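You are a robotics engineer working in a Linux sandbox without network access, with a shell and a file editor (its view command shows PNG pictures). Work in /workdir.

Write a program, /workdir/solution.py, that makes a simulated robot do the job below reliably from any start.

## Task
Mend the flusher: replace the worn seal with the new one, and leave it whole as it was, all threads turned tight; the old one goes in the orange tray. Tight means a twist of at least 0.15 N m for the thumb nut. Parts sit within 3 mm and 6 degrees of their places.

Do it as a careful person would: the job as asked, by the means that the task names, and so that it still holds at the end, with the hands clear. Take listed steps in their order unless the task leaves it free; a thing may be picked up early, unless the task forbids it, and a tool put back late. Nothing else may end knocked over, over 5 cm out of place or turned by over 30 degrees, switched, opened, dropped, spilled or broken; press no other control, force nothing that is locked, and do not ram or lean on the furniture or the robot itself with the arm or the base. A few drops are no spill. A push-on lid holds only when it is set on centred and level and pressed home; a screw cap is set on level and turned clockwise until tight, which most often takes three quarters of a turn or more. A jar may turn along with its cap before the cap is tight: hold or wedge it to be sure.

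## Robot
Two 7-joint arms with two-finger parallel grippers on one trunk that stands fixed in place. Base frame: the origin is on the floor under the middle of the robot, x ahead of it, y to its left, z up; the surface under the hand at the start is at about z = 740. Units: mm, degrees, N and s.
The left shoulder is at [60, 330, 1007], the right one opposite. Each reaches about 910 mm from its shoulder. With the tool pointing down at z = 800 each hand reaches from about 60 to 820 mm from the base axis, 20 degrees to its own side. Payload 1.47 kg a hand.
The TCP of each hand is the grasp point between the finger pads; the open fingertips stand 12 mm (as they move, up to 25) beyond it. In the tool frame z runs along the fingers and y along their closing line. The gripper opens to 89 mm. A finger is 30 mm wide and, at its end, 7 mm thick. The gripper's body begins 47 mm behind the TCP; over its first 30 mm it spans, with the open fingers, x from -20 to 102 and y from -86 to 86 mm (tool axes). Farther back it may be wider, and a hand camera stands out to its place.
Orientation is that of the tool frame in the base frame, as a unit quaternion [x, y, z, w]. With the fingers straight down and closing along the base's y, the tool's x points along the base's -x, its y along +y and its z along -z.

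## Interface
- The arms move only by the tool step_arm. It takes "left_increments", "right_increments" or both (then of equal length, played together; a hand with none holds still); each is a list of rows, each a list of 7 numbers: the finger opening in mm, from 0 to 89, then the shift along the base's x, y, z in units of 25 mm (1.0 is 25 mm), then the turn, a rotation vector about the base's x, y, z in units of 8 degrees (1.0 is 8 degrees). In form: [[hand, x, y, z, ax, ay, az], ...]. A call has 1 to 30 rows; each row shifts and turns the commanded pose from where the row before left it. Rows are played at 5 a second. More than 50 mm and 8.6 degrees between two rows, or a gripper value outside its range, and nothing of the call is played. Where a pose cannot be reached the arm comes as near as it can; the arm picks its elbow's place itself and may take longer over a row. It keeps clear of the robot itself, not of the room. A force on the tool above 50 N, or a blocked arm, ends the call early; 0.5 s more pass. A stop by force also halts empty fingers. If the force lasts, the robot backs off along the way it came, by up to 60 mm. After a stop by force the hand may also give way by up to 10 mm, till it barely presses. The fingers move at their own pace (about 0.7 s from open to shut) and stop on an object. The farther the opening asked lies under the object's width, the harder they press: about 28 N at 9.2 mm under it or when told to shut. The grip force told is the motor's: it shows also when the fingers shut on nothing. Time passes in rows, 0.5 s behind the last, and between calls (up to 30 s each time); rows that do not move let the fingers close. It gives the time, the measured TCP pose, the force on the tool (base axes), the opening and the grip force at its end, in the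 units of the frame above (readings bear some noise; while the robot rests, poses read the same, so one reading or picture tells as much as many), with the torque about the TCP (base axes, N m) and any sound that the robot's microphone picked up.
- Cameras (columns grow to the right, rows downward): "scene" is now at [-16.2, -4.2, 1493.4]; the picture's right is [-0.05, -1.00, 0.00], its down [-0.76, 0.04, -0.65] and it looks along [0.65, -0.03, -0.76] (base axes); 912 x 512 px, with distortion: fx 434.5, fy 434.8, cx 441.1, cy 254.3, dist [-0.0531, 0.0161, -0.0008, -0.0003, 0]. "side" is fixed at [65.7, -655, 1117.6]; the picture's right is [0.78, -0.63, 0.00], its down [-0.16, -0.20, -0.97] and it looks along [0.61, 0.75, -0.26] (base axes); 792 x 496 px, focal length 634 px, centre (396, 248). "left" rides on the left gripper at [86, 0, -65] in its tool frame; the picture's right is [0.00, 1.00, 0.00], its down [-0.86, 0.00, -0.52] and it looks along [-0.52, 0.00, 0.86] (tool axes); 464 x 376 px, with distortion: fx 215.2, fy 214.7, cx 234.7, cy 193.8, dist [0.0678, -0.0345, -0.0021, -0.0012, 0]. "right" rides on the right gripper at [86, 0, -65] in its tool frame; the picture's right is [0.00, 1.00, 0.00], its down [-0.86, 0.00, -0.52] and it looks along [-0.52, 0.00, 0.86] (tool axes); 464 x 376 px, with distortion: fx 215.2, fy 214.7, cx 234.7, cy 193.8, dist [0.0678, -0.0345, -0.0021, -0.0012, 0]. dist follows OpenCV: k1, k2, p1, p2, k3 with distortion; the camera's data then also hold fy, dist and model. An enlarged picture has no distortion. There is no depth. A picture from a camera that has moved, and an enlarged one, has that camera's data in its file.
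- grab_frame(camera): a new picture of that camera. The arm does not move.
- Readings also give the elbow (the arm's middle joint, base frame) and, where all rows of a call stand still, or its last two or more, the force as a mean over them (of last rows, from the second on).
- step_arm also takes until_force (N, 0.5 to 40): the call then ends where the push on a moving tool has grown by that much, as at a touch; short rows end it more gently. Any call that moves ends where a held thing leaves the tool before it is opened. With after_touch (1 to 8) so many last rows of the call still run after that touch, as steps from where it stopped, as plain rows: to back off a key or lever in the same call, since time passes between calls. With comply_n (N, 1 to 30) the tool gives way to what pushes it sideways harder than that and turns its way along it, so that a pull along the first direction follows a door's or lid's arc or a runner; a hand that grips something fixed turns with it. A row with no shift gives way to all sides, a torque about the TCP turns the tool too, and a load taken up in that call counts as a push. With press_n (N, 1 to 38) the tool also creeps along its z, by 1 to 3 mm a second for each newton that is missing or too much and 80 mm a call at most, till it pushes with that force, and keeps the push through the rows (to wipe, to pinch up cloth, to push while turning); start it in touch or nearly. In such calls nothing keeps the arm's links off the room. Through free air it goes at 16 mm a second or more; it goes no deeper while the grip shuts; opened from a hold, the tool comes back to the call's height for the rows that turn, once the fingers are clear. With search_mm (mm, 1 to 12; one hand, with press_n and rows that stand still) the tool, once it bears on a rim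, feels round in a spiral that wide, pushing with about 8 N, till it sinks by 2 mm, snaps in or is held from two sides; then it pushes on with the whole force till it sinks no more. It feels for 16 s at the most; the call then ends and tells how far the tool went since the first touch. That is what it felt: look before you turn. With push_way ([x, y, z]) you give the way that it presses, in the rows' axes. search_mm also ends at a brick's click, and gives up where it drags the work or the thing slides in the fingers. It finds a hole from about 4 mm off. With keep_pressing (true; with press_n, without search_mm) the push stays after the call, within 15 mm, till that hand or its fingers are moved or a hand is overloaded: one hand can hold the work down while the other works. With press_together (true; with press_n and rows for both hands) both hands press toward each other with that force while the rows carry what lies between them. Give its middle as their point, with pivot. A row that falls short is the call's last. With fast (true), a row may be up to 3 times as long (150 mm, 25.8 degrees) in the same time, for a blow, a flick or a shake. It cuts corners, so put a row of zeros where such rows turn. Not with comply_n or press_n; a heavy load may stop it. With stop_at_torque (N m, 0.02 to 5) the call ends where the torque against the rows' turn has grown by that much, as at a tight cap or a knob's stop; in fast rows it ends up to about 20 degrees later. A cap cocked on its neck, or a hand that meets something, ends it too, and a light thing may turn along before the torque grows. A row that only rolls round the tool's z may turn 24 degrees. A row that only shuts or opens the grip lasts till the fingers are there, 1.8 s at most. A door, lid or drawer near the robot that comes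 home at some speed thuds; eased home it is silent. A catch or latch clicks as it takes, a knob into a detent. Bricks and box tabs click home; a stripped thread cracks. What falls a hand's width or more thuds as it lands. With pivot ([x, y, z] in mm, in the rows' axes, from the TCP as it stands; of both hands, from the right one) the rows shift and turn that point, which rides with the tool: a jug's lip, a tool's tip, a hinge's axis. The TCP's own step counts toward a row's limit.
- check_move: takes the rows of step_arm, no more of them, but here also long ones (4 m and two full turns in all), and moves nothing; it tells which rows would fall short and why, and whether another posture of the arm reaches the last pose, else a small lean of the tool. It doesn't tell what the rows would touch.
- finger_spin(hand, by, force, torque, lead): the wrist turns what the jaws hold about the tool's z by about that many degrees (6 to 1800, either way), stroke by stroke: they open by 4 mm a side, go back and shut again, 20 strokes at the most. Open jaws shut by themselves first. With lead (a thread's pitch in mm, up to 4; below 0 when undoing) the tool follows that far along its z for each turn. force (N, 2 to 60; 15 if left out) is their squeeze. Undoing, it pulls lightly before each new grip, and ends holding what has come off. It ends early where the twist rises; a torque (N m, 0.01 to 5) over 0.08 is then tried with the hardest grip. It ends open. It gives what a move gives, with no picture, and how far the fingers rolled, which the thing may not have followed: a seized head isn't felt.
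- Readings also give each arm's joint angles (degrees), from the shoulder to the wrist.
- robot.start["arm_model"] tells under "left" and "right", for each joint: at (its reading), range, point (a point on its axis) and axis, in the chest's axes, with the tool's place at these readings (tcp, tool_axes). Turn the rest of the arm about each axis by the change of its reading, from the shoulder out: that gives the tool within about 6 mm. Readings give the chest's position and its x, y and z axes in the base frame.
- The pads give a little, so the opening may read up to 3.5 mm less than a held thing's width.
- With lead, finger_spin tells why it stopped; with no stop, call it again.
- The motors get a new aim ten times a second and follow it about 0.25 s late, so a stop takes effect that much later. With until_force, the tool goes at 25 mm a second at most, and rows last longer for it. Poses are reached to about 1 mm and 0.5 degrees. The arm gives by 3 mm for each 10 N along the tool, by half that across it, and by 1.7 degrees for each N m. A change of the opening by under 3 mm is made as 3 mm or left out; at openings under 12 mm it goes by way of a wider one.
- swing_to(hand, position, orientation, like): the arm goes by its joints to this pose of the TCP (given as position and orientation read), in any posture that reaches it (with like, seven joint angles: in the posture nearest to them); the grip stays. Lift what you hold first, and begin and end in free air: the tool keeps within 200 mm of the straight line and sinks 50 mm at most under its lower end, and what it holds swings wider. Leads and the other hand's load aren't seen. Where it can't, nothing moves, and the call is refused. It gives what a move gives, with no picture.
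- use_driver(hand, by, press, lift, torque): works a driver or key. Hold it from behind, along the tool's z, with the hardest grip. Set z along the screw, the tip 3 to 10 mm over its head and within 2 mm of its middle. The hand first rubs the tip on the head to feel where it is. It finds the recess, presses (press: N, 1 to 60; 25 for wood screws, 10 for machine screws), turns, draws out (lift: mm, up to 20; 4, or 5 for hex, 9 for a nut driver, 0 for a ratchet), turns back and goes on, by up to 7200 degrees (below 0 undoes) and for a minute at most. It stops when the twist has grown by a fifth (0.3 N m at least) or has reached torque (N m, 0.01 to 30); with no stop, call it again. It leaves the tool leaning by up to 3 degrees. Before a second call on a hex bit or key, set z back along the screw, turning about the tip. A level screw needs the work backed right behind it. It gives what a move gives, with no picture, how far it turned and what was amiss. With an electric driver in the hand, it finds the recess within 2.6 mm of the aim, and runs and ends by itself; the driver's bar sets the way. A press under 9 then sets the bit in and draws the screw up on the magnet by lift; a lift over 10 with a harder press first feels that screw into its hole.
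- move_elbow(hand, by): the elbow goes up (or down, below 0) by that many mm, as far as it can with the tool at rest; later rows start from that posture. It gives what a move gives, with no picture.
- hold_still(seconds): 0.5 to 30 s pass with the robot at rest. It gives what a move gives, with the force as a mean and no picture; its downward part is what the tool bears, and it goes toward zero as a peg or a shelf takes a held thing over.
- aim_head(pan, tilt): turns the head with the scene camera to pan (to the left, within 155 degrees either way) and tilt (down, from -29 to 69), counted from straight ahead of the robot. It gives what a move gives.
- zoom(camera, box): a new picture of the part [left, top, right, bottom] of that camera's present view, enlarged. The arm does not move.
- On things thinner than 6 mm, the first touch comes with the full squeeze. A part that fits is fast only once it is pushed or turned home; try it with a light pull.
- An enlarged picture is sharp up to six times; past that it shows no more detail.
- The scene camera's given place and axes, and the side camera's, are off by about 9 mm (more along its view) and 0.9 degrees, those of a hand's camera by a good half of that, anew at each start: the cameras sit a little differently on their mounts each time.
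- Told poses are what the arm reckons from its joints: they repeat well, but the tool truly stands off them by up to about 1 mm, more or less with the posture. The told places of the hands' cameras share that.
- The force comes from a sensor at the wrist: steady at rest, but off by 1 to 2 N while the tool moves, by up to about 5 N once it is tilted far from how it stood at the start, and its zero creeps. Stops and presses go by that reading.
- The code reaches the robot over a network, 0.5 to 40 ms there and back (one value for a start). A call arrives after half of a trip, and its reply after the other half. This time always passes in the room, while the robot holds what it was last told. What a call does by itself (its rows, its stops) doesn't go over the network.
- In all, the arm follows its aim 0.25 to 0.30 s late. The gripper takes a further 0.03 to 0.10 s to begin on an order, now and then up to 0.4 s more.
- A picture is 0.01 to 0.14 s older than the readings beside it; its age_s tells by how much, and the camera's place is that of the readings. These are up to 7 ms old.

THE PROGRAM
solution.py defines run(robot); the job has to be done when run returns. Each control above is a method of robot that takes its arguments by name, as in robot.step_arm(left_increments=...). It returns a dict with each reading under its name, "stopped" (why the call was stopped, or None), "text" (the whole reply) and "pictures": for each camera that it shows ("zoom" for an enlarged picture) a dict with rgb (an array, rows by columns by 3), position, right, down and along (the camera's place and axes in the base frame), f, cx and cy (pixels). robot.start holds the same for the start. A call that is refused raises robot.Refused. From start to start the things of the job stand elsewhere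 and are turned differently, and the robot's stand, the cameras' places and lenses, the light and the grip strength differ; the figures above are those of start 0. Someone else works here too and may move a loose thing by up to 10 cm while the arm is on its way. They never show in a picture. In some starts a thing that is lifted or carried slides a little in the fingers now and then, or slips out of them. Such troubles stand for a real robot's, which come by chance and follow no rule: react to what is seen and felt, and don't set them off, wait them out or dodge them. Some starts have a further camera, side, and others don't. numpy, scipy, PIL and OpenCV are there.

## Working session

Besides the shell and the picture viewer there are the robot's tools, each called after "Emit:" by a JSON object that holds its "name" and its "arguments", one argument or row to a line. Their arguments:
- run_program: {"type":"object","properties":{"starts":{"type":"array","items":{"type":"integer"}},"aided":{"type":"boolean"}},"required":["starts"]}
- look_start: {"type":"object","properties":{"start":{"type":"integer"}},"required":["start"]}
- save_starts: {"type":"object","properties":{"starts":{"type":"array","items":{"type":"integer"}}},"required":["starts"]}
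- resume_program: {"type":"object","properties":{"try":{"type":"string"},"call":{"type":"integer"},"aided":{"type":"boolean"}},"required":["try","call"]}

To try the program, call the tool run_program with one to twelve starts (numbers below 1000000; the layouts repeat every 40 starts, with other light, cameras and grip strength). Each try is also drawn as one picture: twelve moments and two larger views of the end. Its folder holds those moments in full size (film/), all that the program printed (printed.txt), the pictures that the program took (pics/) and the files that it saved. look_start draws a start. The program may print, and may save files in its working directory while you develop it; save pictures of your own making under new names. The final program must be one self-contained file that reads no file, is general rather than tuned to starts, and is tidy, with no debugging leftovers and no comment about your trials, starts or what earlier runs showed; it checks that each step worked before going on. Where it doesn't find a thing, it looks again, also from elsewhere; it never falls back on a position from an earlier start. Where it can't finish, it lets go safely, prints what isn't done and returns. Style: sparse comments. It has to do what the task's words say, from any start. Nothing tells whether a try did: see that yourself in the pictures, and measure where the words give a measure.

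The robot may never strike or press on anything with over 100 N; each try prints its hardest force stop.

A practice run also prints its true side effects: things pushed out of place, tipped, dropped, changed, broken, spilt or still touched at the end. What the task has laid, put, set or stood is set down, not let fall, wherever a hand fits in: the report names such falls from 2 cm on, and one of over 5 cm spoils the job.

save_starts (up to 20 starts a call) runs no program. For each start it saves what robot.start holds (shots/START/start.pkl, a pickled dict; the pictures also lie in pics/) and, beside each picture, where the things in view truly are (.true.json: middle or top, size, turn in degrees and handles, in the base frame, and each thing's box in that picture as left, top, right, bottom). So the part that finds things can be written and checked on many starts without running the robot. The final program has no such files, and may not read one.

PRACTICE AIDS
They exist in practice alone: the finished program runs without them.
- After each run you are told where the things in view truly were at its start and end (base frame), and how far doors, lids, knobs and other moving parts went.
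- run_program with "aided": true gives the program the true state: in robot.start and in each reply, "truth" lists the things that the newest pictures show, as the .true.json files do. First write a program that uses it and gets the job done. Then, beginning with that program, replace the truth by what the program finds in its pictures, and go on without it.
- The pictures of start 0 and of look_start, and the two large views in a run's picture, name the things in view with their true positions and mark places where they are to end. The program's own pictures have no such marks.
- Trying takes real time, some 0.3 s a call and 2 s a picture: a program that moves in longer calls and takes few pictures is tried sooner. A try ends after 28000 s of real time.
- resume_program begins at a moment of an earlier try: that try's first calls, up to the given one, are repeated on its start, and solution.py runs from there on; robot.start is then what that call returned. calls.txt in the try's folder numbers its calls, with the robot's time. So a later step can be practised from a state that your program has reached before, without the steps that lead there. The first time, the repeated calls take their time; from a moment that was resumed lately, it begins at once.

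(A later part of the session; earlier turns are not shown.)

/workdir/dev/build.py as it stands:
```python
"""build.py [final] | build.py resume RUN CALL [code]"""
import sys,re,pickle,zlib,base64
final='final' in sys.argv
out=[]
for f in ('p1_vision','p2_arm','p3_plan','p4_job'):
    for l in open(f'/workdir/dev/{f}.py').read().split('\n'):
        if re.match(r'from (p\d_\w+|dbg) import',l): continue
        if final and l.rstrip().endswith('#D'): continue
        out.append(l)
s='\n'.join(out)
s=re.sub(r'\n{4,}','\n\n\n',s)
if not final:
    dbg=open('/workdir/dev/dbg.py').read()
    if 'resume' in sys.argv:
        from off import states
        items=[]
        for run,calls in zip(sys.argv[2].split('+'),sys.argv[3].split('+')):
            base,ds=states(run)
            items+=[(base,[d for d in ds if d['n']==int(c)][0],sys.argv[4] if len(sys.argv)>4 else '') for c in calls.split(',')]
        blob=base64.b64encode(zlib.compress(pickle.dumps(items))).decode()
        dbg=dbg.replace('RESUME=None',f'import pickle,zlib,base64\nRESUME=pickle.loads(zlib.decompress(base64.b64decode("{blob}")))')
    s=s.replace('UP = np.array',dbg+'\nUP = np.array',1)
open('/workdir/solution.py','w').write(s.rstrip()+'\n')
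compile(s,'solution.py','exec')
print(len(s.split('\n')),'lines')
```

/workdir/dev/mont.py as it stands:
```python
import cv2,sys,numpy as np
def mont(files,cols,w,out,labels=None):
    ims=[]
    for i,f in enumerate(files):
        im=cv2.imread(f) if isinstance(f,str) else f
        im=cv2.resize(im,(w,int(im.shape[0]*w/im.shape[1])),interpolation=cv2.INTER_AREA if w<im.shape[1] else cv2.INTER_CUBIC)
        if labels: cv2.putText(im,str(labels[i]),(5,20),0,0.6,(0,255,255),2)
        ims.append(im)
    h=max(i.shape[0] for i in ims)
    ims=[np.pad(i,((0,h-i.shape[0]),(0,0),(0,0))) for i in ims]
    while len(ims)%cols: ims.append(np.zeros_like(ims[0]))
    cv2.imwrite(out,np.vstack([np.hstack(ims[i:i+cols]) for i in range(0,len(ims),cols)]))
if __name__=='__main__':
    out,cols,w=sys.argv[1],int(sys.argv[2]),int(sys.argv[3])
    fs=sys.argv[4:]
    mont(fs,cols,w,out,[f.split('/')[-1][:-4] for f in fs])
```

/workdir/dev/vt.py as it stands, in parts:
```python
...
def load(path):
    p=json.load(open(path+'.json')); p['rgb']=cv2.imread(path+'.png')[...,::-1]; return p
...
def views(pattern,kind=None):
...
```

View /workdir/runs/044_start96/film.png

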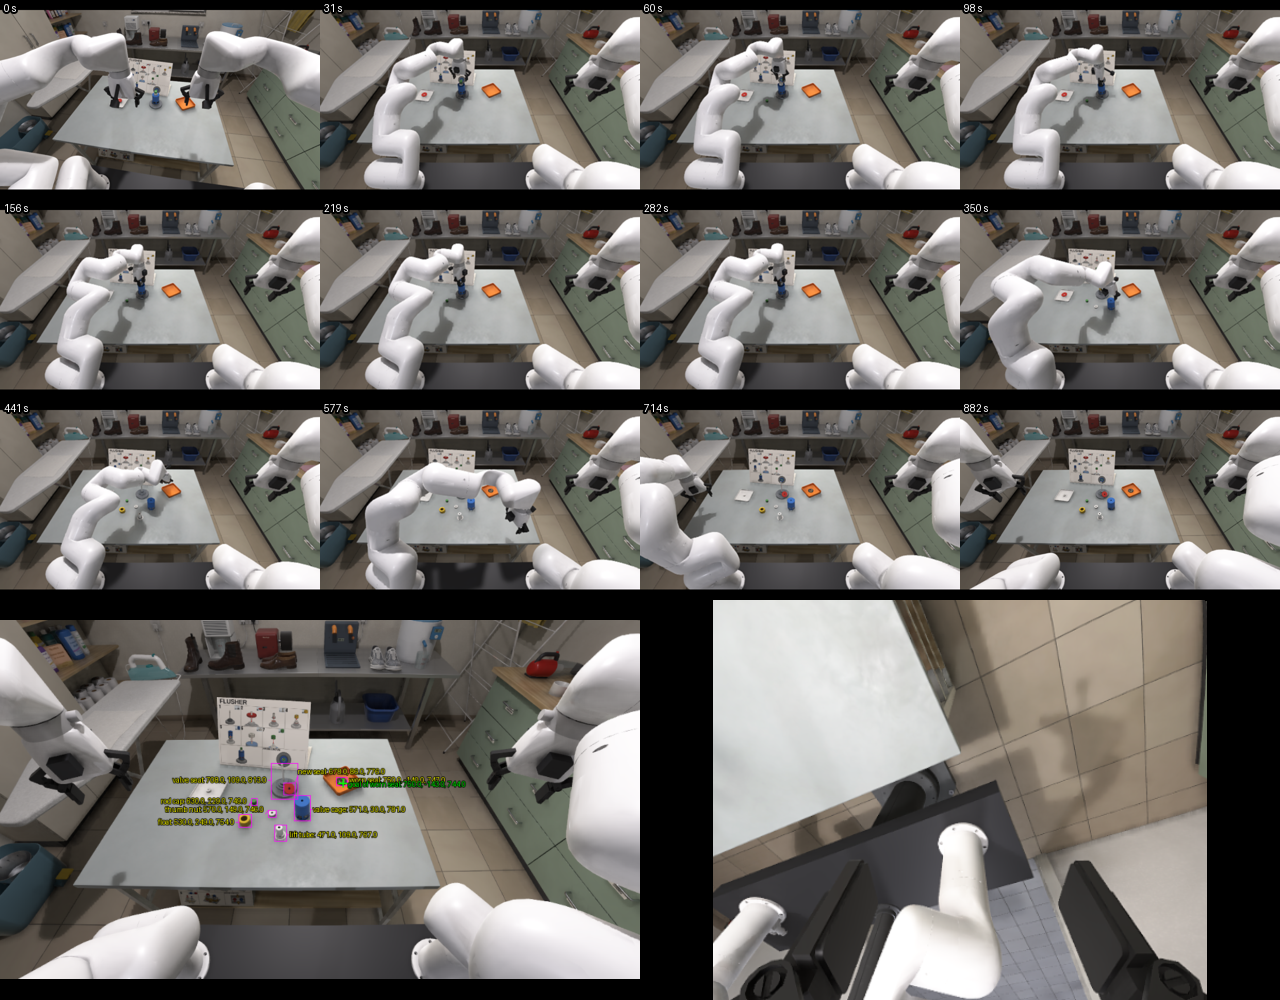

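```bash
cd /workdir/dev; python3 build.py; grep -n "RESUME=" ../solution.py | cut -c1-100
```

```text
1739 lines
25:        if isinstance(RESUME,list): RESUME=min(RESUME,key=lambda x:sum(np.linalg.norm(a['told'][0
55:RESUME=None
```

Emit:
{"name": "run_program", "arguments": {
  "starts": [120,121,122,123,124,125,126,127,128,129,130,131]
}}

```text
start 120: the program ran to its end; ended at 962 s after 453 calls; force stops 0; side effects: none; picture: runs/047_start120/film.png
truly, at the start (base frame, mm): valve seat middle [621.0, 203.0, 813.0], turned -110.0 degrees; new seal middle [638.0, 368.0, 757.0], turned -81.0 degrees; valve cage middle [621.0, 203.0, 816.0], turned -110.0 degrees; thumb nut middle [621.0, 203.0, 864.0], turned -110.0 degrees; rod cap middle [621.0, 203.0, 884.0], turned -110.0 degrees; worn seal middle [621.0, 203.0, 793.0], turned -110.0 degrees; orange tray top [595.0, -285.0, 744.0], turned -90.0 degrees; scrap tray middle [595.0, -285.0, 752.0], turned -90.0 degrees
truly, at the end (base frame, mm): valve seat middle [620.0, 204.0, 813.0], turned -112.0 degrees; new seal middle [620.0, 204.0, 793.0], turned -98.0 degrees; valve cage middle [620.0, 204.0, 816.0], turned -112.0 degrees; thumb nut middle [620.0, 204.0, 864.0], turned -105.0 degrees; rod cap middle [620.0, 204.0, 884.0], turned -101.0 degrees; worn seal middle [596.0, -284.0, 747.0], turned -151.0 degrees; orange tray top [595.0, -285.0, 744.0], turned -90.0 degrees
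The thumb nut is tight at 0.30 N m.
Trying again: the rod cap has left the hand.

start 121: the program ran to its end; ended at 980 s after 482 calls; force stops 0; side effects: none; picture: runs/047_start121/film.png
truly, at the start (base frame, mm): valve seat middle [580.0, 204.0, 813.0], turned -86.0 degrees; new seal middle [621.0, 349.0, 757.0], turned -99.0 degrees; valve cage middle [580.0, 204.0, 816.0], turned -86.0 degrees; thumb nut middle [580.0, 204.0, 864.0], turned -86.0 degrees; rod cap middle [580.0, 204.0, 884.0], turned -86.0 degrees; worn seal middle [580.0, 204.0, 793.0], turned -86.0 degrees; orange tray top [597.0, -309.0, 744.0], turned -98.0 degrees; spares tray middle [621.0, 349.0, 749.0], turned -99.0 degrees
truly, at the end (base frame, mm): valve seat middle [581.0, 204.0, 813.0], turned -87.0 degrees; new seal middle [581.0, 204.0, 793.0], turned -123.0 degrees; valve cage middle [581.0, 204.0, 816.0], turned -88.0 degrees; thumb nut middle [581.0, 204.0, 864.0], turned -93.0 degrees; rod cap middle [581.0, 204.0, 884.0], turned -86.0 degrees; worn seal middle [597.0, -306.0, 747.0], turned -131.0 degrees; orange tray top [597.0, -309.0, 744.0], turned -98.0 degrees
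The thumb nut is tight at 0.30 N m.

start 122: the program ran to its end; ended at 957 s after 457 calls; force stops 0; side effects: none; picture: runs/047_start122/film.png
truly, at the start (base frame, mm): valve seat middle [513.0, 275.0, 813.0], turned -137.0 degrees; new seal middle [640.0, 441.0, 757.0], turned -93.0 degrees; valve cage middle [513.0, 275.0, 816.0], turned -137.0 degrees; thumb nut middle [513.0, 275.0, 864.0], turned -137.0 degrees; rod cap middle [513.0, 275.0, 884.0], turned -137.0 degrees; worn seal middle [513.0, 275.0, 793.0], turned -137.0 degrees; orange tray top [627.0, -190.0, 744.0], turned -98.0 degrees
truly, at the end (base frame, mm): valve seat middle [513.0, 275.0, 813.0], turned -138.0 degrees; new seal middle [514.0, 275.0, 793.0], turned -90.0 degrees; valve cage middle [514.0, 275.0, 816.0], turned -137.0 degrees; thumb nut middle [513.0, 275.0, 864.0], turned -144.0 degrees; rod cap middle [513.0, 275.0, 884.0], turned -137.0 degrees; worn seal middle [626.0, -189.0, 747.0], turned -174.0 degrees; orange tray top [627.0, -190.0, 744.0], turned -98.0 degrees
The thumb nut is tight at 0.30 N m.

start 123: the program ran to its end; ended at 1008 s after 499 calls; force stops 0; side effects: none; picture: runs/047_start123/film.png
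truly, at the start (base frame, mm): valve seat middle [493.0, -13.0, 813.0], turned -128.0 degrees; new seal middle [712.0, 362.0, 757.0], turned -103.0 degrees; valve cage middle [493.0, -13.0, 816.0], turned -128.0 degrees; thumb nut middle [493.0, -13.0, 864.0], turned -128.0 degrees; rod cap middle [493.0, -13.0, 884.0], turned -128.0 degrees; worn seal middle [493.0, -13.0, 793.0], turned -128.0 degrees; orange tray top [718.0, -264.0, 744.0], turned -111.0 degrees
truly, at the end (base frame, mm): valve seat middle [493.0, -13.0, 813.0], turned -131.0 degrees; new seal middle [492.0, -14.0, 793.0], turned -148.0 degrees; valve cage middle [493.0, -14.0, 816.0], turned -131.0 degrees; thumb nut middle [493.0, -13.0, 864.0], turned -130.0 degrees; rod cap middle [493.0, -13.0, 884.0], turned -109.0 degrees; worn seal middle [719.0, -262.0, 747.0], turned -159.0 degrees; orange tray top [719.0, -263.0, 744.0], turned -111.0 degrees
Trying again: the float has left the hand.
The thumb nut is tight at 0.33 N m.

start 124: the program ran to its end; ended at 941 s after 441 calls; force stops 0; side effects: none; picture: runs/047_start124/film.png
truly, at the start (base frame, mm): valve seat middle [499.0, 88.0, 813.0], turned -127.0 degrees; new seal middle [592.0, 313.0, 757.0], turned -89.0 degrees; valve cage middle [499.0, 88.0, 816.0], turned -127.0 degrees; thumb nut middle [499.0, 88.0, 864.0], turned -127.0 degrees; rod cap middle [499.0, 88.0, 884.0], turned -127.0 degrees; worn seal middle [499.0, 88.0, 793.0], turned -127.0 degrees; orange tray top [608.0, -266.0, 744.0], turned -92.0 degrees
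truly, at the end (base frame, mm): valve seat middle [499.0, 88.0, 813.0], turned -129.0 degrees; new seal middle [499.0, 88.0, 793.0], turned -118.0 degrees; valve cage middle [499.0, 87.0, 816.0], turned -132.0 degrees; thumb nut middle [499.0, 88.0, 864.0], turned -133.0 degrees; rod cap middle [499.0, 88.0, 884.0], turned -131.0 degrees; worn seal middle [609.0, -263.0, 747.0], turned -153.0 degrees; orange tray top [608.0, -266.0, 744.0], turned -92.0 degrees
The thumb nut is tight at 0.34 N m.

start 125: the program ran to its end; ended at 965 s after 451 calls; force stops 0; side effects: none; picture: runs/047_start125/film.png
truly, at the start (base frame, mm): valve seat middle [492.0, 195.0, 813.0], turned -118.0 degrees; new seal middle [669.0, 329.0, 757.0], turned -113.0 degrees; valve cage middle [492.0, 195.0, 816.0], turned -118.0 degrees; thumb nut middle [492.0, 195.0, 864.0], turned -118.0 degrees; rod cap middle [492.0, 195.0, 884.0], turned -118.0 degrees; worn seal middle [492.0, 195.0, 793.0], turned -118.0 degrees; orange tray top [667.0, -206.0, 744.0], turned -116.0 degrees
truly, at the end (base frame, mm): valve seat middle [492.0, 194.0, 813.0], turned -119.0 degrees; new seal middle [492.0, 194.0, 793.0], turned -112.0 degrees; valve cage middle [491.0, 195.0, 816.0], turned -119.0 degrees; thumb nut middle [492.0, 194.0, 864.0], turned -121.0 degrees; rod cap middle [492.0, 194.0, 884.0], turned -121.0 degrees; worn seal middle [669.0, -204.0, 747.0], turned -144.0 degrees; orange tray top [667.0, -207.0, 744.0], turned -116.0 degrees
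The thumb nut is tight at 0.32 N m.

start 126: the program ran to its end; ended at 1077 s after 513 calls; force stops 0; side effects: none; picture: runs/047_start126/film.png
truly, at the start (base frame, mm): valve seat middle [547.0, 66.0, 813.0], turned -111.0 degrees; new seal middle [738.0, 477.0, 757.0], turned -103.0 degrees; valve cage middle [547.0, 66.0, 816.0], turned -111.0 degrees; thumb nut middle [547.0, 66.0, 864.0], turned -111.0 degrees; rod cap middle [547.0, 66.0, 884.0], turned -111.0 degrees; worn seal middle [547.0, 66.0, 793.0], turned -111.0 degrees; orange tray top [771.0, -133.0, 744.0], turned -103.0 degrees
truly, at the end (base frame, mm): valve seat middle [546.0, 67.0, 813.0], turned -111.0 degrees; new seal middle [547.0, 67.0, 793.0], turned -143.0 degrees; valve cage middle [546.0, 68.0, 816.0], turned -111.0 degrees; thumb nut middle [546.0, 67.0, 864.0], turned -118.0 degrees; rod cap middle [546.0, 67.0, 884.0], turned -108.0 degrees; worn seal middle [772.0, -132.0, 747.0], turned -109.0 degrees; orange tray top [771.0, -133.0, 744.0], turned -103.0 degrees
The thumb nut is tight at 0.33 N m.

start 127: the program ran to its end; ended at 943 s after 449 calls; force stops 0; side effects: none; picture: runs/047_start127/film.png
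truly, at the start (base frame, mm): valve seat middle [692.0, 177.0, 813.0], turned -116.0 degrees; new seal middle [653.0, 378.0, 757.0], turned -91.0 degrees; valve cage middle [692.0, 177.0, 816.0], turned -116.0 degrees; thumb nut middle [692.0, 177.0, 864.0], turned -116.0 degrees; rod cap middle [692.0, 177.0, 884.0], turned -116.0 degrees; worn seal middle [692.0, 177.0, 793.0], turned -116.0 degrees; orange tray top [610.0, -221.0, 744.0], turned -117.0 degrees; scrap tray middle [610.0, -221.0, 752.0], turned -117.0 degrees
truly, at the end (base frame, mm): valve seat middle [691.0, 177.0, 813.0], turned -119.0 degrees; new seal middle [691.0, 177.0, 793.0], turned -118.0 degrees; valve cage middle [691.0, 178.0, 816.0], turned -119.0 degrees; thumb nut middle [691.0, 177.0, 864.0], turned -156.0 degrees; rod cap middle [691.0, 177.0, 884.0], turned -95.0 degrees; worn seal middle [612.0, -218.0, 747.0], turned -150.0 degrees; orange tray top [611.0, -222.0, 744.0], turned -117.0 degrees
The thumb nut is tight at 0.33 N m.

start 128: the program ran to its end; ended at 929 s after 438 calls; force stops 0; side effects: none; picture: runs/047_start128/film.png
truly, at the start (base frame, mm): valve seat middle [718.0, 231.0, 813.0], turned -94.0 degrees; new seal middle [652.0, 395.0, 757.0], turned -68.0 degrees; lift tube middle [718.0, 231.0, 823.0], turned -94.0 degrees; valve cage middle [718.0, 231.0, 816.0], turned -94.0 degrees; thumb nut middle [718.0, 231.0, 864.0], turned -94.0 degrees; rod cap middle [718.0, 231.0, 884.0], turned -94.0 degrees; worn seal middle [718.0, 231.0, 793.0], turned -94.0 degrees; orange tray top [652.0, -124.0, 744.0], turned -111.0 degrees
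truly, at the end (base frame, mm): valve seat middle [717.0, 232.0, 813.0], turned -98.0 degrees; new seal middle [717.0, 231.0, 793.0], turned -48.0 degrees; lift tube middle [718.0, 231.0, 823.0], turned -99.0 degrees; valve cage middle [718.0, 231.0, 816.0], turned -98.0 degrees; thumb nut middle [717.0, 232.0, 864.0], turned -96.0 degrees; rod cap middle [717.0, 232.0, 884.0], turned -93.0 degrees; worn seal middle [653.0, -123.0, 747.0], turned -122.0 degrees; orange tray top [652.0, -124.0, 744.0], turned -111.0 degrees
The thumb nut is tight at 0.30 N m.

start 129: the program ran to its end; ended at 968 s after 459 calls; force stops 0; side effects: none; picture: runs/047_start129/film.png
truly, at the start (base frame, mm): valve seat middle [568.0, 302.0, 813.0], turned -140.0 degrees; new seal middle [637.0, 471.0, 757.0], turned -97.0 degrees; valve cage middle [568.0, 302.0, 816.0], turned -140.0 degrees; thumb nut middle [568.0, 302.0, 864.0], turned -140.0 degrees; rod cap middle [568.0, 302.0, 884.0], turned -140.0 degrees; worn seal middle [568.0, 302.0, 793.0], turned -140.0 degrees; orange tray top [596.0, -110.0, 744.0], turned -62.0 degrees; scrap tray middle [596.0, -110.0, 752.0], turned -62.0 degrees; spares tray middle [637.0, 471.0, 749.0], turned -97.0 degrees
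truly, at the end (base frame, mm): valve seat middle [568.0, 303.0, 813.0], turned -141.0 degrees; new seal middle [569.0, 303.0, 793.0], turned -95.0 degrees; valve cage middle [568.0, 303.0, 816.0], turned -141.0 degrees; thumb nut middle [568.0, 303.0, 864.0], turned -148.0 degrees; rod cap middle [568.0, 303.0, 884.0], turned -140.0 degrees; worn seal middle [598.0, -107.0, 747.0], turned -177.0 degrees; orange tray top [596.0, -110.0, 744.0], turned -62.0 degrees
The thumb nut is tight at 0.34 N m.

start 130: the program ran to its end; ended at 1012 s after 464 calls; force stops 0; side effects: none; picture: runs/047_start130/film.png
truly, at the start (base frame, mm): valve seat middle [699.0, -96.0, 813.0], turned 108.0 degrees; new seal middle [742.0, -518.0, 757.0], turned 88.0 degrees; valve cage middle [699.0, -96.0, 816.0], turned 108.0 degrees; thumb nut middle [699.0, -96.0, 864.0], turned 108.0 degrees; rod cap middle [699.0, -96.0, 884.0], turned 108.0 degrees; worn seal middle [699.0, -96.0, 793.0], turned 108.0 degrees; orange tray top [686.0, 121.0, 744.0], turned 100.0 degrees; flusher leaflet middle [443.0, -158.0, 873.0], turned 93.0 degrees
truly, at the end (base frame, mm): valve seat middle [699.0, -96.0, 813.0], turned 107.0 degrees; new seal middle [699.0, -97.0, 793.0], turned 142.0 degrees; valve cage middle [699.0, -97.0, 816.0], turned 107.0 degrees; thumb nut middle [699.0, -96.0, 864.0], turned 110.0 degrees; rod cap middle [699.0, -96.0, 884.0], turned 109.0 degrees; worn seal middle [687.0, 124.0, 747.0], turned 123.0 degrees; orange tray top [687.0, 121.0, 744.0], turned 100.0 degrees; flusher leaflet middle [443.0, -158.0, 873.0], turned 93.0 degrees
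truly, parts that move: green mailer right outer wall turns from 90 (shut) to 0 (open) degrees: -0 at the start, -0 to -0 on the way, -0 at the end; green mailer right inner wall turns from 90 (shut) to 0 (open) degrees: 0 at the start, 0 to 0 on the way, 0 at the end
The thumb nut is tight at 0.30 N m.

start 131: the program ran to its end; ended at 972 s after 456 calls; force stops 0; side effects: none; picture: runs/047_start131/film.png
truly, at the start (base frame, mm): valve seat middle [534.0, 312.0, 813.0], turned -97.0 degrees; new seal middle [634.0, 465.0, 757.0], turned -115.0 degrees; valve cage middle [534.0, 312.0, 816.0], turned -97.0 degrees; thumb nut middle [534.0, 312.0, 864.0], turned -97.0 degrees; rod cap middle [534.0, 312.0, 884.0], turned -97.0 degrees; worn seal middle [534.0, 312.0, 793.0], turned -97.0 degrees; orange tray top [653.0, -104.0, 744.0], turned -116.0 degrees; spares tray middle [634.0, 465.0, 749.0], turned -115.0 degrees
truly, at the end (base frame, mm): valve seat middle [534.0, 312.0, 813.0], turned -98.0 degrees; new seal middle [534.0, 312.0, 793.0], turned -111.0 degrees; valve cage middle [534.0, 312.0, 816.0], turned -98.0 degrees; thumb nut middle [534.0, 312.0, 864.0], turned -104.0 degrees; rod cap middle [534.0, 312.0, 884.0], turned -101.0 degrees; worn seal middle [655.0, -102.0, 747.0], turned -133.0 degrees; orange tray top [654.0, -105.0, 744.0], turned -116.0 degrees
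Trying again: the lift tube isn't where it was.
The thumb nut is tight at 0.31 N m.
```

```bash
cd /workdir/runs; cat ../dev/stat.sh; bash ../dev/stat.sh 047; grep -H "CHECK\|nocolour\|TROUBLE\|AWAY\|SLID" 047*/log.txt | cut -c1-220
```

```text
cd /workdir/runs
for d in $1_*; do echo -n "${d#*_start}:"; for k in "new seal" lift float valve thumb "rod cap"; do echo -n "$(grep -c "caught $k" $d/log.txt)/"; done; echo -n " rubs $(grep -c rubs $d/log.txt) slid $(grep -c SLID $d/log.txt) short $(grep -c 'fell short' $d/trace.txt) snugs $(grep -c snug $d/log.txt) | "; done; echo
120:1/0/0/0/1/1/ rubs 3 slid 0 short 0 snugs 1 | 121:0/0/1/0/0/0/ rubs 0 slid 2 short 0 snugs 1 | 122:0/1/0/0/1/1/ rubs 1 slid 0 short 0 snugs 1 | 123:0/0/0/0/0/0/ rubs 0 slid 0 short 0 snugs 1 | 124:1/0/0/0/0/1/ rubs 0 slid 1 short 0 snugs 1 | 125:1/0/0/0/0/0/ rubs 3 slid 0 short 0 snugs 1 | 126:0/0/0/0/1/0/ rubs 2 slid 0 short 0 snugs 1 | 127:0/0/0/0/0/0/ rubs 1 slid 0 short 0 snugs 1 | 128:1/0/0/0/0/0/ rubs 2 slid 0 short 0 snugs 1 | 129:0/0/0/1/1/0/ rubs 2 slid 0 short 0 snugs 1 | 130:1/0/0/0/0/0/ rubs 1 slid 0 short 0 snugs 1 | 131:1/0/0/0/0/1/ rubs 3 slid 0 short 0 snugs 1 | 
047_start120/log.txt:[344 674s]   level thumb nut 0.18 0.59 [ 0.  -0.1  7.4] AWAY
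047_start120/log.txt:[348 676s]   level thumb nut 0.2 0.6 [ 0.1 -0.1  7.5] AWAY
047_start120/log.txt:[417 910s] TROUBLE the rod cap has left the hand
047_start121/log.txt:[266 576s]   hold lift tube 0.32 [1.2 0.3 0. ] | 0.6 [-0.7 -0.   3.8] [0.3 0.1 0. ] SLID true at [550.1 212.2 893.9]
047_start121/log.txt:[364 700s]   level thumb nut 0.21 0.64 [ 0.2 -0.   7.6] AWAY
047_start121/log.txt:[368 702s]   level thumb nut 0.2 0.63 [ 0.2 -0.1  7.7] AWAY
047_start121/log.txt:[459 948s]   hold rod cap 0.34 [-1.9  0.3 -0. ] | 0.63 [ 1.3  0.4 -4. ] [-1.1  0.1  0. ] SLID true at [563.1 208.4 902. ]
047_start122/log.txt:[350 685s]   level thumb nut 0.16 0.55 [ 0.2 -0.   7.7] AWAY
047_start122/log.txt:[354 687s]   level thumb nut 0.16 0.54 [ 0.2 -0.   7.7] AWAY
047_start123/log.txt:[288 605s] TROUBLE the float has left the hand
047_start123/log.txt:[373 715s]   level thumb nut 0.18 0.58 [ 0.4 -0.3  8.1] AWAY
047_start123/log.txt:[377 718s]   level thumb nut 0.19 0.58 [ 0.1 -0.1  7.7] AWAY
047_start124/log.txt:[123 351s]   hold valve cage 0.3 [-0.4  0.  -0. ] | 0.71 [-0.2  0.   5.5] [0. 0. 0.] SLID true at [369.7  30.  769.8]
047_start124/log.txt:[336 667s]   level thumb nut 0.19 0.54 [ 0.2 -0.2  7.9] AWAY
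047_start124/log.txt:[340 669s]   level thumb nut 0.16 0.55 [ 0.4 -0.2  8.2] AWAY
047_start125/log.txt:[348 696s]   level thumb nut 0.18 0.53 [ 0.6 -0.2  8.4] AWAY
047_start125/log.txt:[352 698s]   level thumb nut 0.25 0.52 [ 0.9 -0.3  8.7] AWAY
047_start126/log.txt:[389 782s]   level thumb nut 0.18 0.62 [ 0.4 -0.4  8.2] AWAY
047_start126/log.txt:[393 784s]   level thumb nut 0.19 0.62 [ 0.4 -0.3  8.2] AWAY
047_start127/log.txt:[341 664s]   level thumb nut 0.18 0.64 [ 0.3 -0.   7.9] AWAY
047_start127/log.txt:[345 666s]   level thumb nut 0.18 0.64 [0.  0.1 7.6] AWAY
047_start128/log.txt:[339 659s]   level thumb nut 0.16 0.59 [ 0.3 -0.   8. ] AWAY
047_start128/log.txt:[343 661s]   level thumb nut 0.16 0.61 [ 0.3 -0.1  7.8] AWAY
047_start129/log.txt:[351 691s]   level thumb nut 0.18 0.62 [ 0.2 -0.   7.8] AWAY
047_start129/log.txt:[355 693s]   level thumb nut 0.18 0.62 [ 0.3 -0.   7.9] AWAY
047_start130/log.txt:[371 744s]   level thumb nut 0.15 0.56 [0.4 0.2 8. ] AWAY
047_start130/log.txt:[375 746s]   level thumb nut 0.17 0.58 [0.3 0.1 7.9] AWAY
047_start131/log.txt:[245 554s] TROUBLE the lift tube isn't where it was
047_start131/log.txt:[354 701s]   level thumb nut 0.18 0.57 [0.1 0.  7.7] AWAY
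047_start131/log.txt:[358 703s]   level thumb nut 0.18 0.58 [-0.  -0.   7.4] AWAY
```

View /workdir/runs/047_start123/film.png

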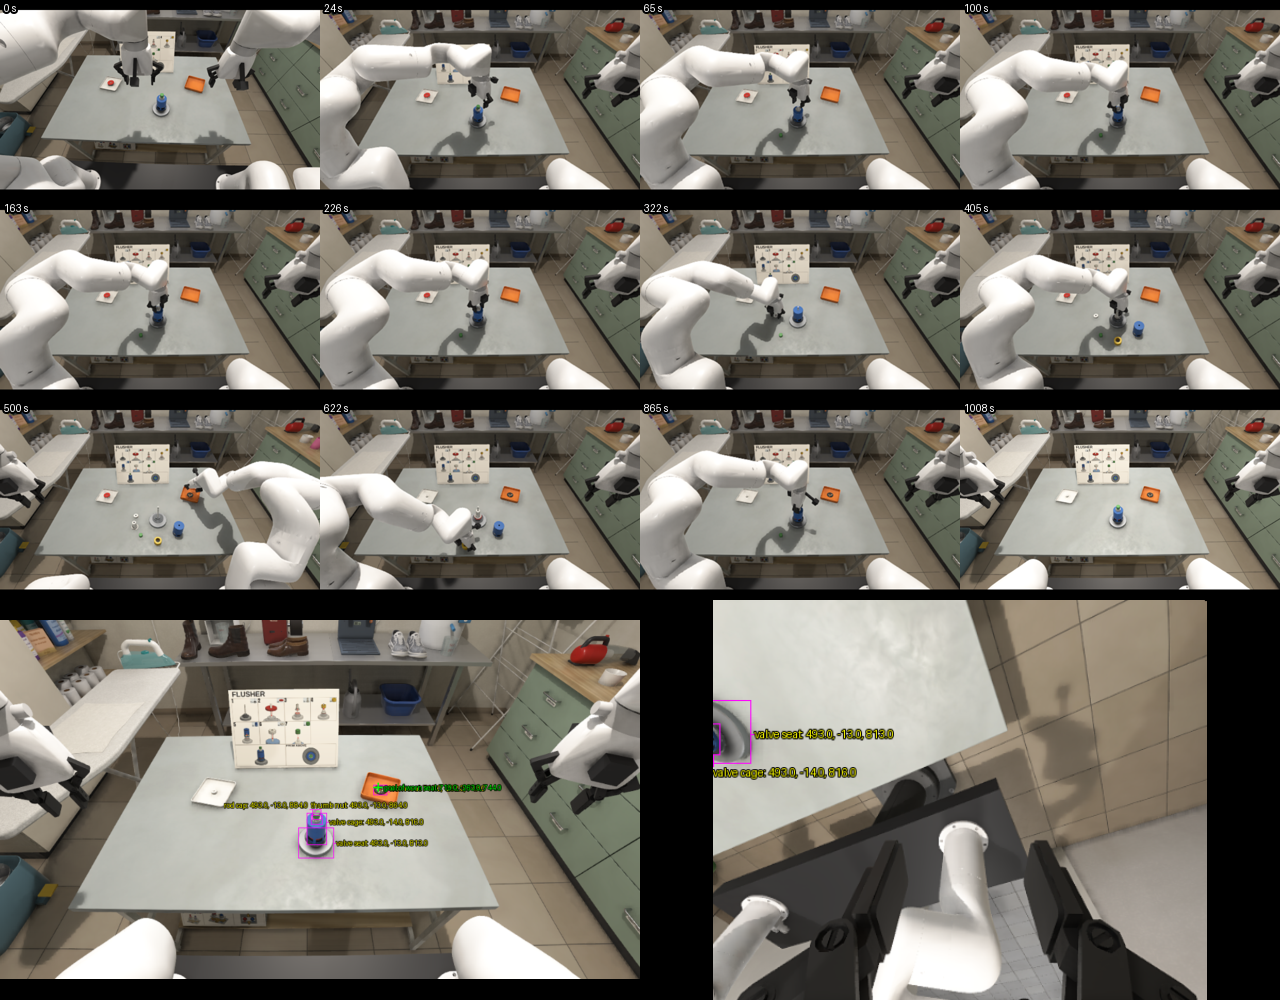

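```bash
cd /workdir/dev; cat vt.py | head -40; python3 - <<'EOF'
import pickle,numpy as np,cv2
vs=[]
with open('../runs/047_start121/views.pkl','rb') as f:
    while True:
        try: vs.append(pickle.load(f))
        except EOFError: break
sel=[v for v in vs if v['kind'] in('part','level')]
print([(v['kind'],v['name'],v['n']) for v in sel])
ims=[cv2.resize(v['rgb'],(348,282)) for v in sel][:24]
while len(ims)%6: ims.append(np.zeros_like(ims[0]))
cv2.imwrite('/workdir/dev/m0.png',np.vstack([np.hstack(ims[i:i+6]) for i in range(0,len(ims),6)])[:,:,::-1])
EOF
```

```text
import json,cv2,numpy as np,sys
sys.path.insert(0,'/workdir/dev')
from mont import mont
np.set_printoptions(precision=2,suppress=True,linewidth=200)
def load(path):
    p=json.load(open(path+'.json')); p['rgb']=cv2.imread(path+'.png')[...,::-1]; return p
def draw(view,items,k=2):
    im=cv2.resize(view.rgb.astype(np.uint8)[...,::-1],None,fx=k,fy=k,interpolation=cv2.INTER_CUBIC)
    for shape,base,axis in items:
        _,px,_=view.edges_of(shape,base,axis,1.5)
        for u in px:
            if np.abs(u).max()<5000: cv2.circle(im,tuple(np.rint(((u+.5)*k-.5)*8).astype(int)),8,(255,0,255),-1,cv2.LINE_AA,3)
    return im
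import pickle,glob
def views(pattern,kind=None):
    from p1_vision import View,Shape,Drum
    for f in sorted(glob.glob(pattern)):
        with open(f,'rb') as fh:
            while True:
                try: d=pickle.load(fh)
                except EOFError: break
                if kind and d['kind']!=kind: continue
                v=View(dict(rgb=d['rgb'],position=d['eye'],right=d['axes'][:,0],down=d['axes'][:,1],along=d['axes'][:,2],f=d['f'][0],fy=d['f'][1],cx=d['c'][0]+.5,cy=d['c'][1]+.5,dist=d['dist']),None); v.fingers=d['fingers']
                if d['load']: v.load=(Shape(*[Drum(*x) for x in d['load'][0]]),*d['load'][1:])
                d['file']=f.split('/')[-2]
                yield v,d
def sheet(ims,cols,out='/workdir/dev/m0.png'):
    h=max(i.shape[0] for i in ims); w=max(i.shape[1] for i in ims)
    S=np.zeros((h*((len(ims)+cols-1)//cols),w*cols,3),np.uint8)
    for k,i in enumerate(ims): S[k//cols*h:k//cols*h+i.shape[0],k%cols*w:k%cols*w+i.shape[1]]=i
    cv2.imwrite(out,S)
[('level', 'rod cap', 23), ('part', 'rod cap', 39), ('level', 'thumb nut', 44), ('part', 'thumb nut', 106), ('level', 'valve cage', 111), ('part', 'valve cage', 130), ('level', 'float', 135), ('part', 'float', 152), ('level', 'lift tube', 157), ('part', 'lift tube', 175), ('level', 'worn seal', 196), ('part', 'worn seal', 215), ('part', 'new seal', 225), ('part', 'new seal', 226), ('part', 'new seal', 229), ('level', 'new seal', 251), ('part', 'lift tube', 255), ('level', 'lift tube', 282), ('part', 'float', 286), ('level', 'float', 310), ('part', 'valve cage', 314), ('level', 'valve cage', 339), ('part', 'thumb nut', 343), ('level', 'thumb nut', 364), ('level', 'thumb nut', 368), ('level', 'thumb nut', 445), ('part', 'rod cap', 449), ('level', 'rod cap', 479)]
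```

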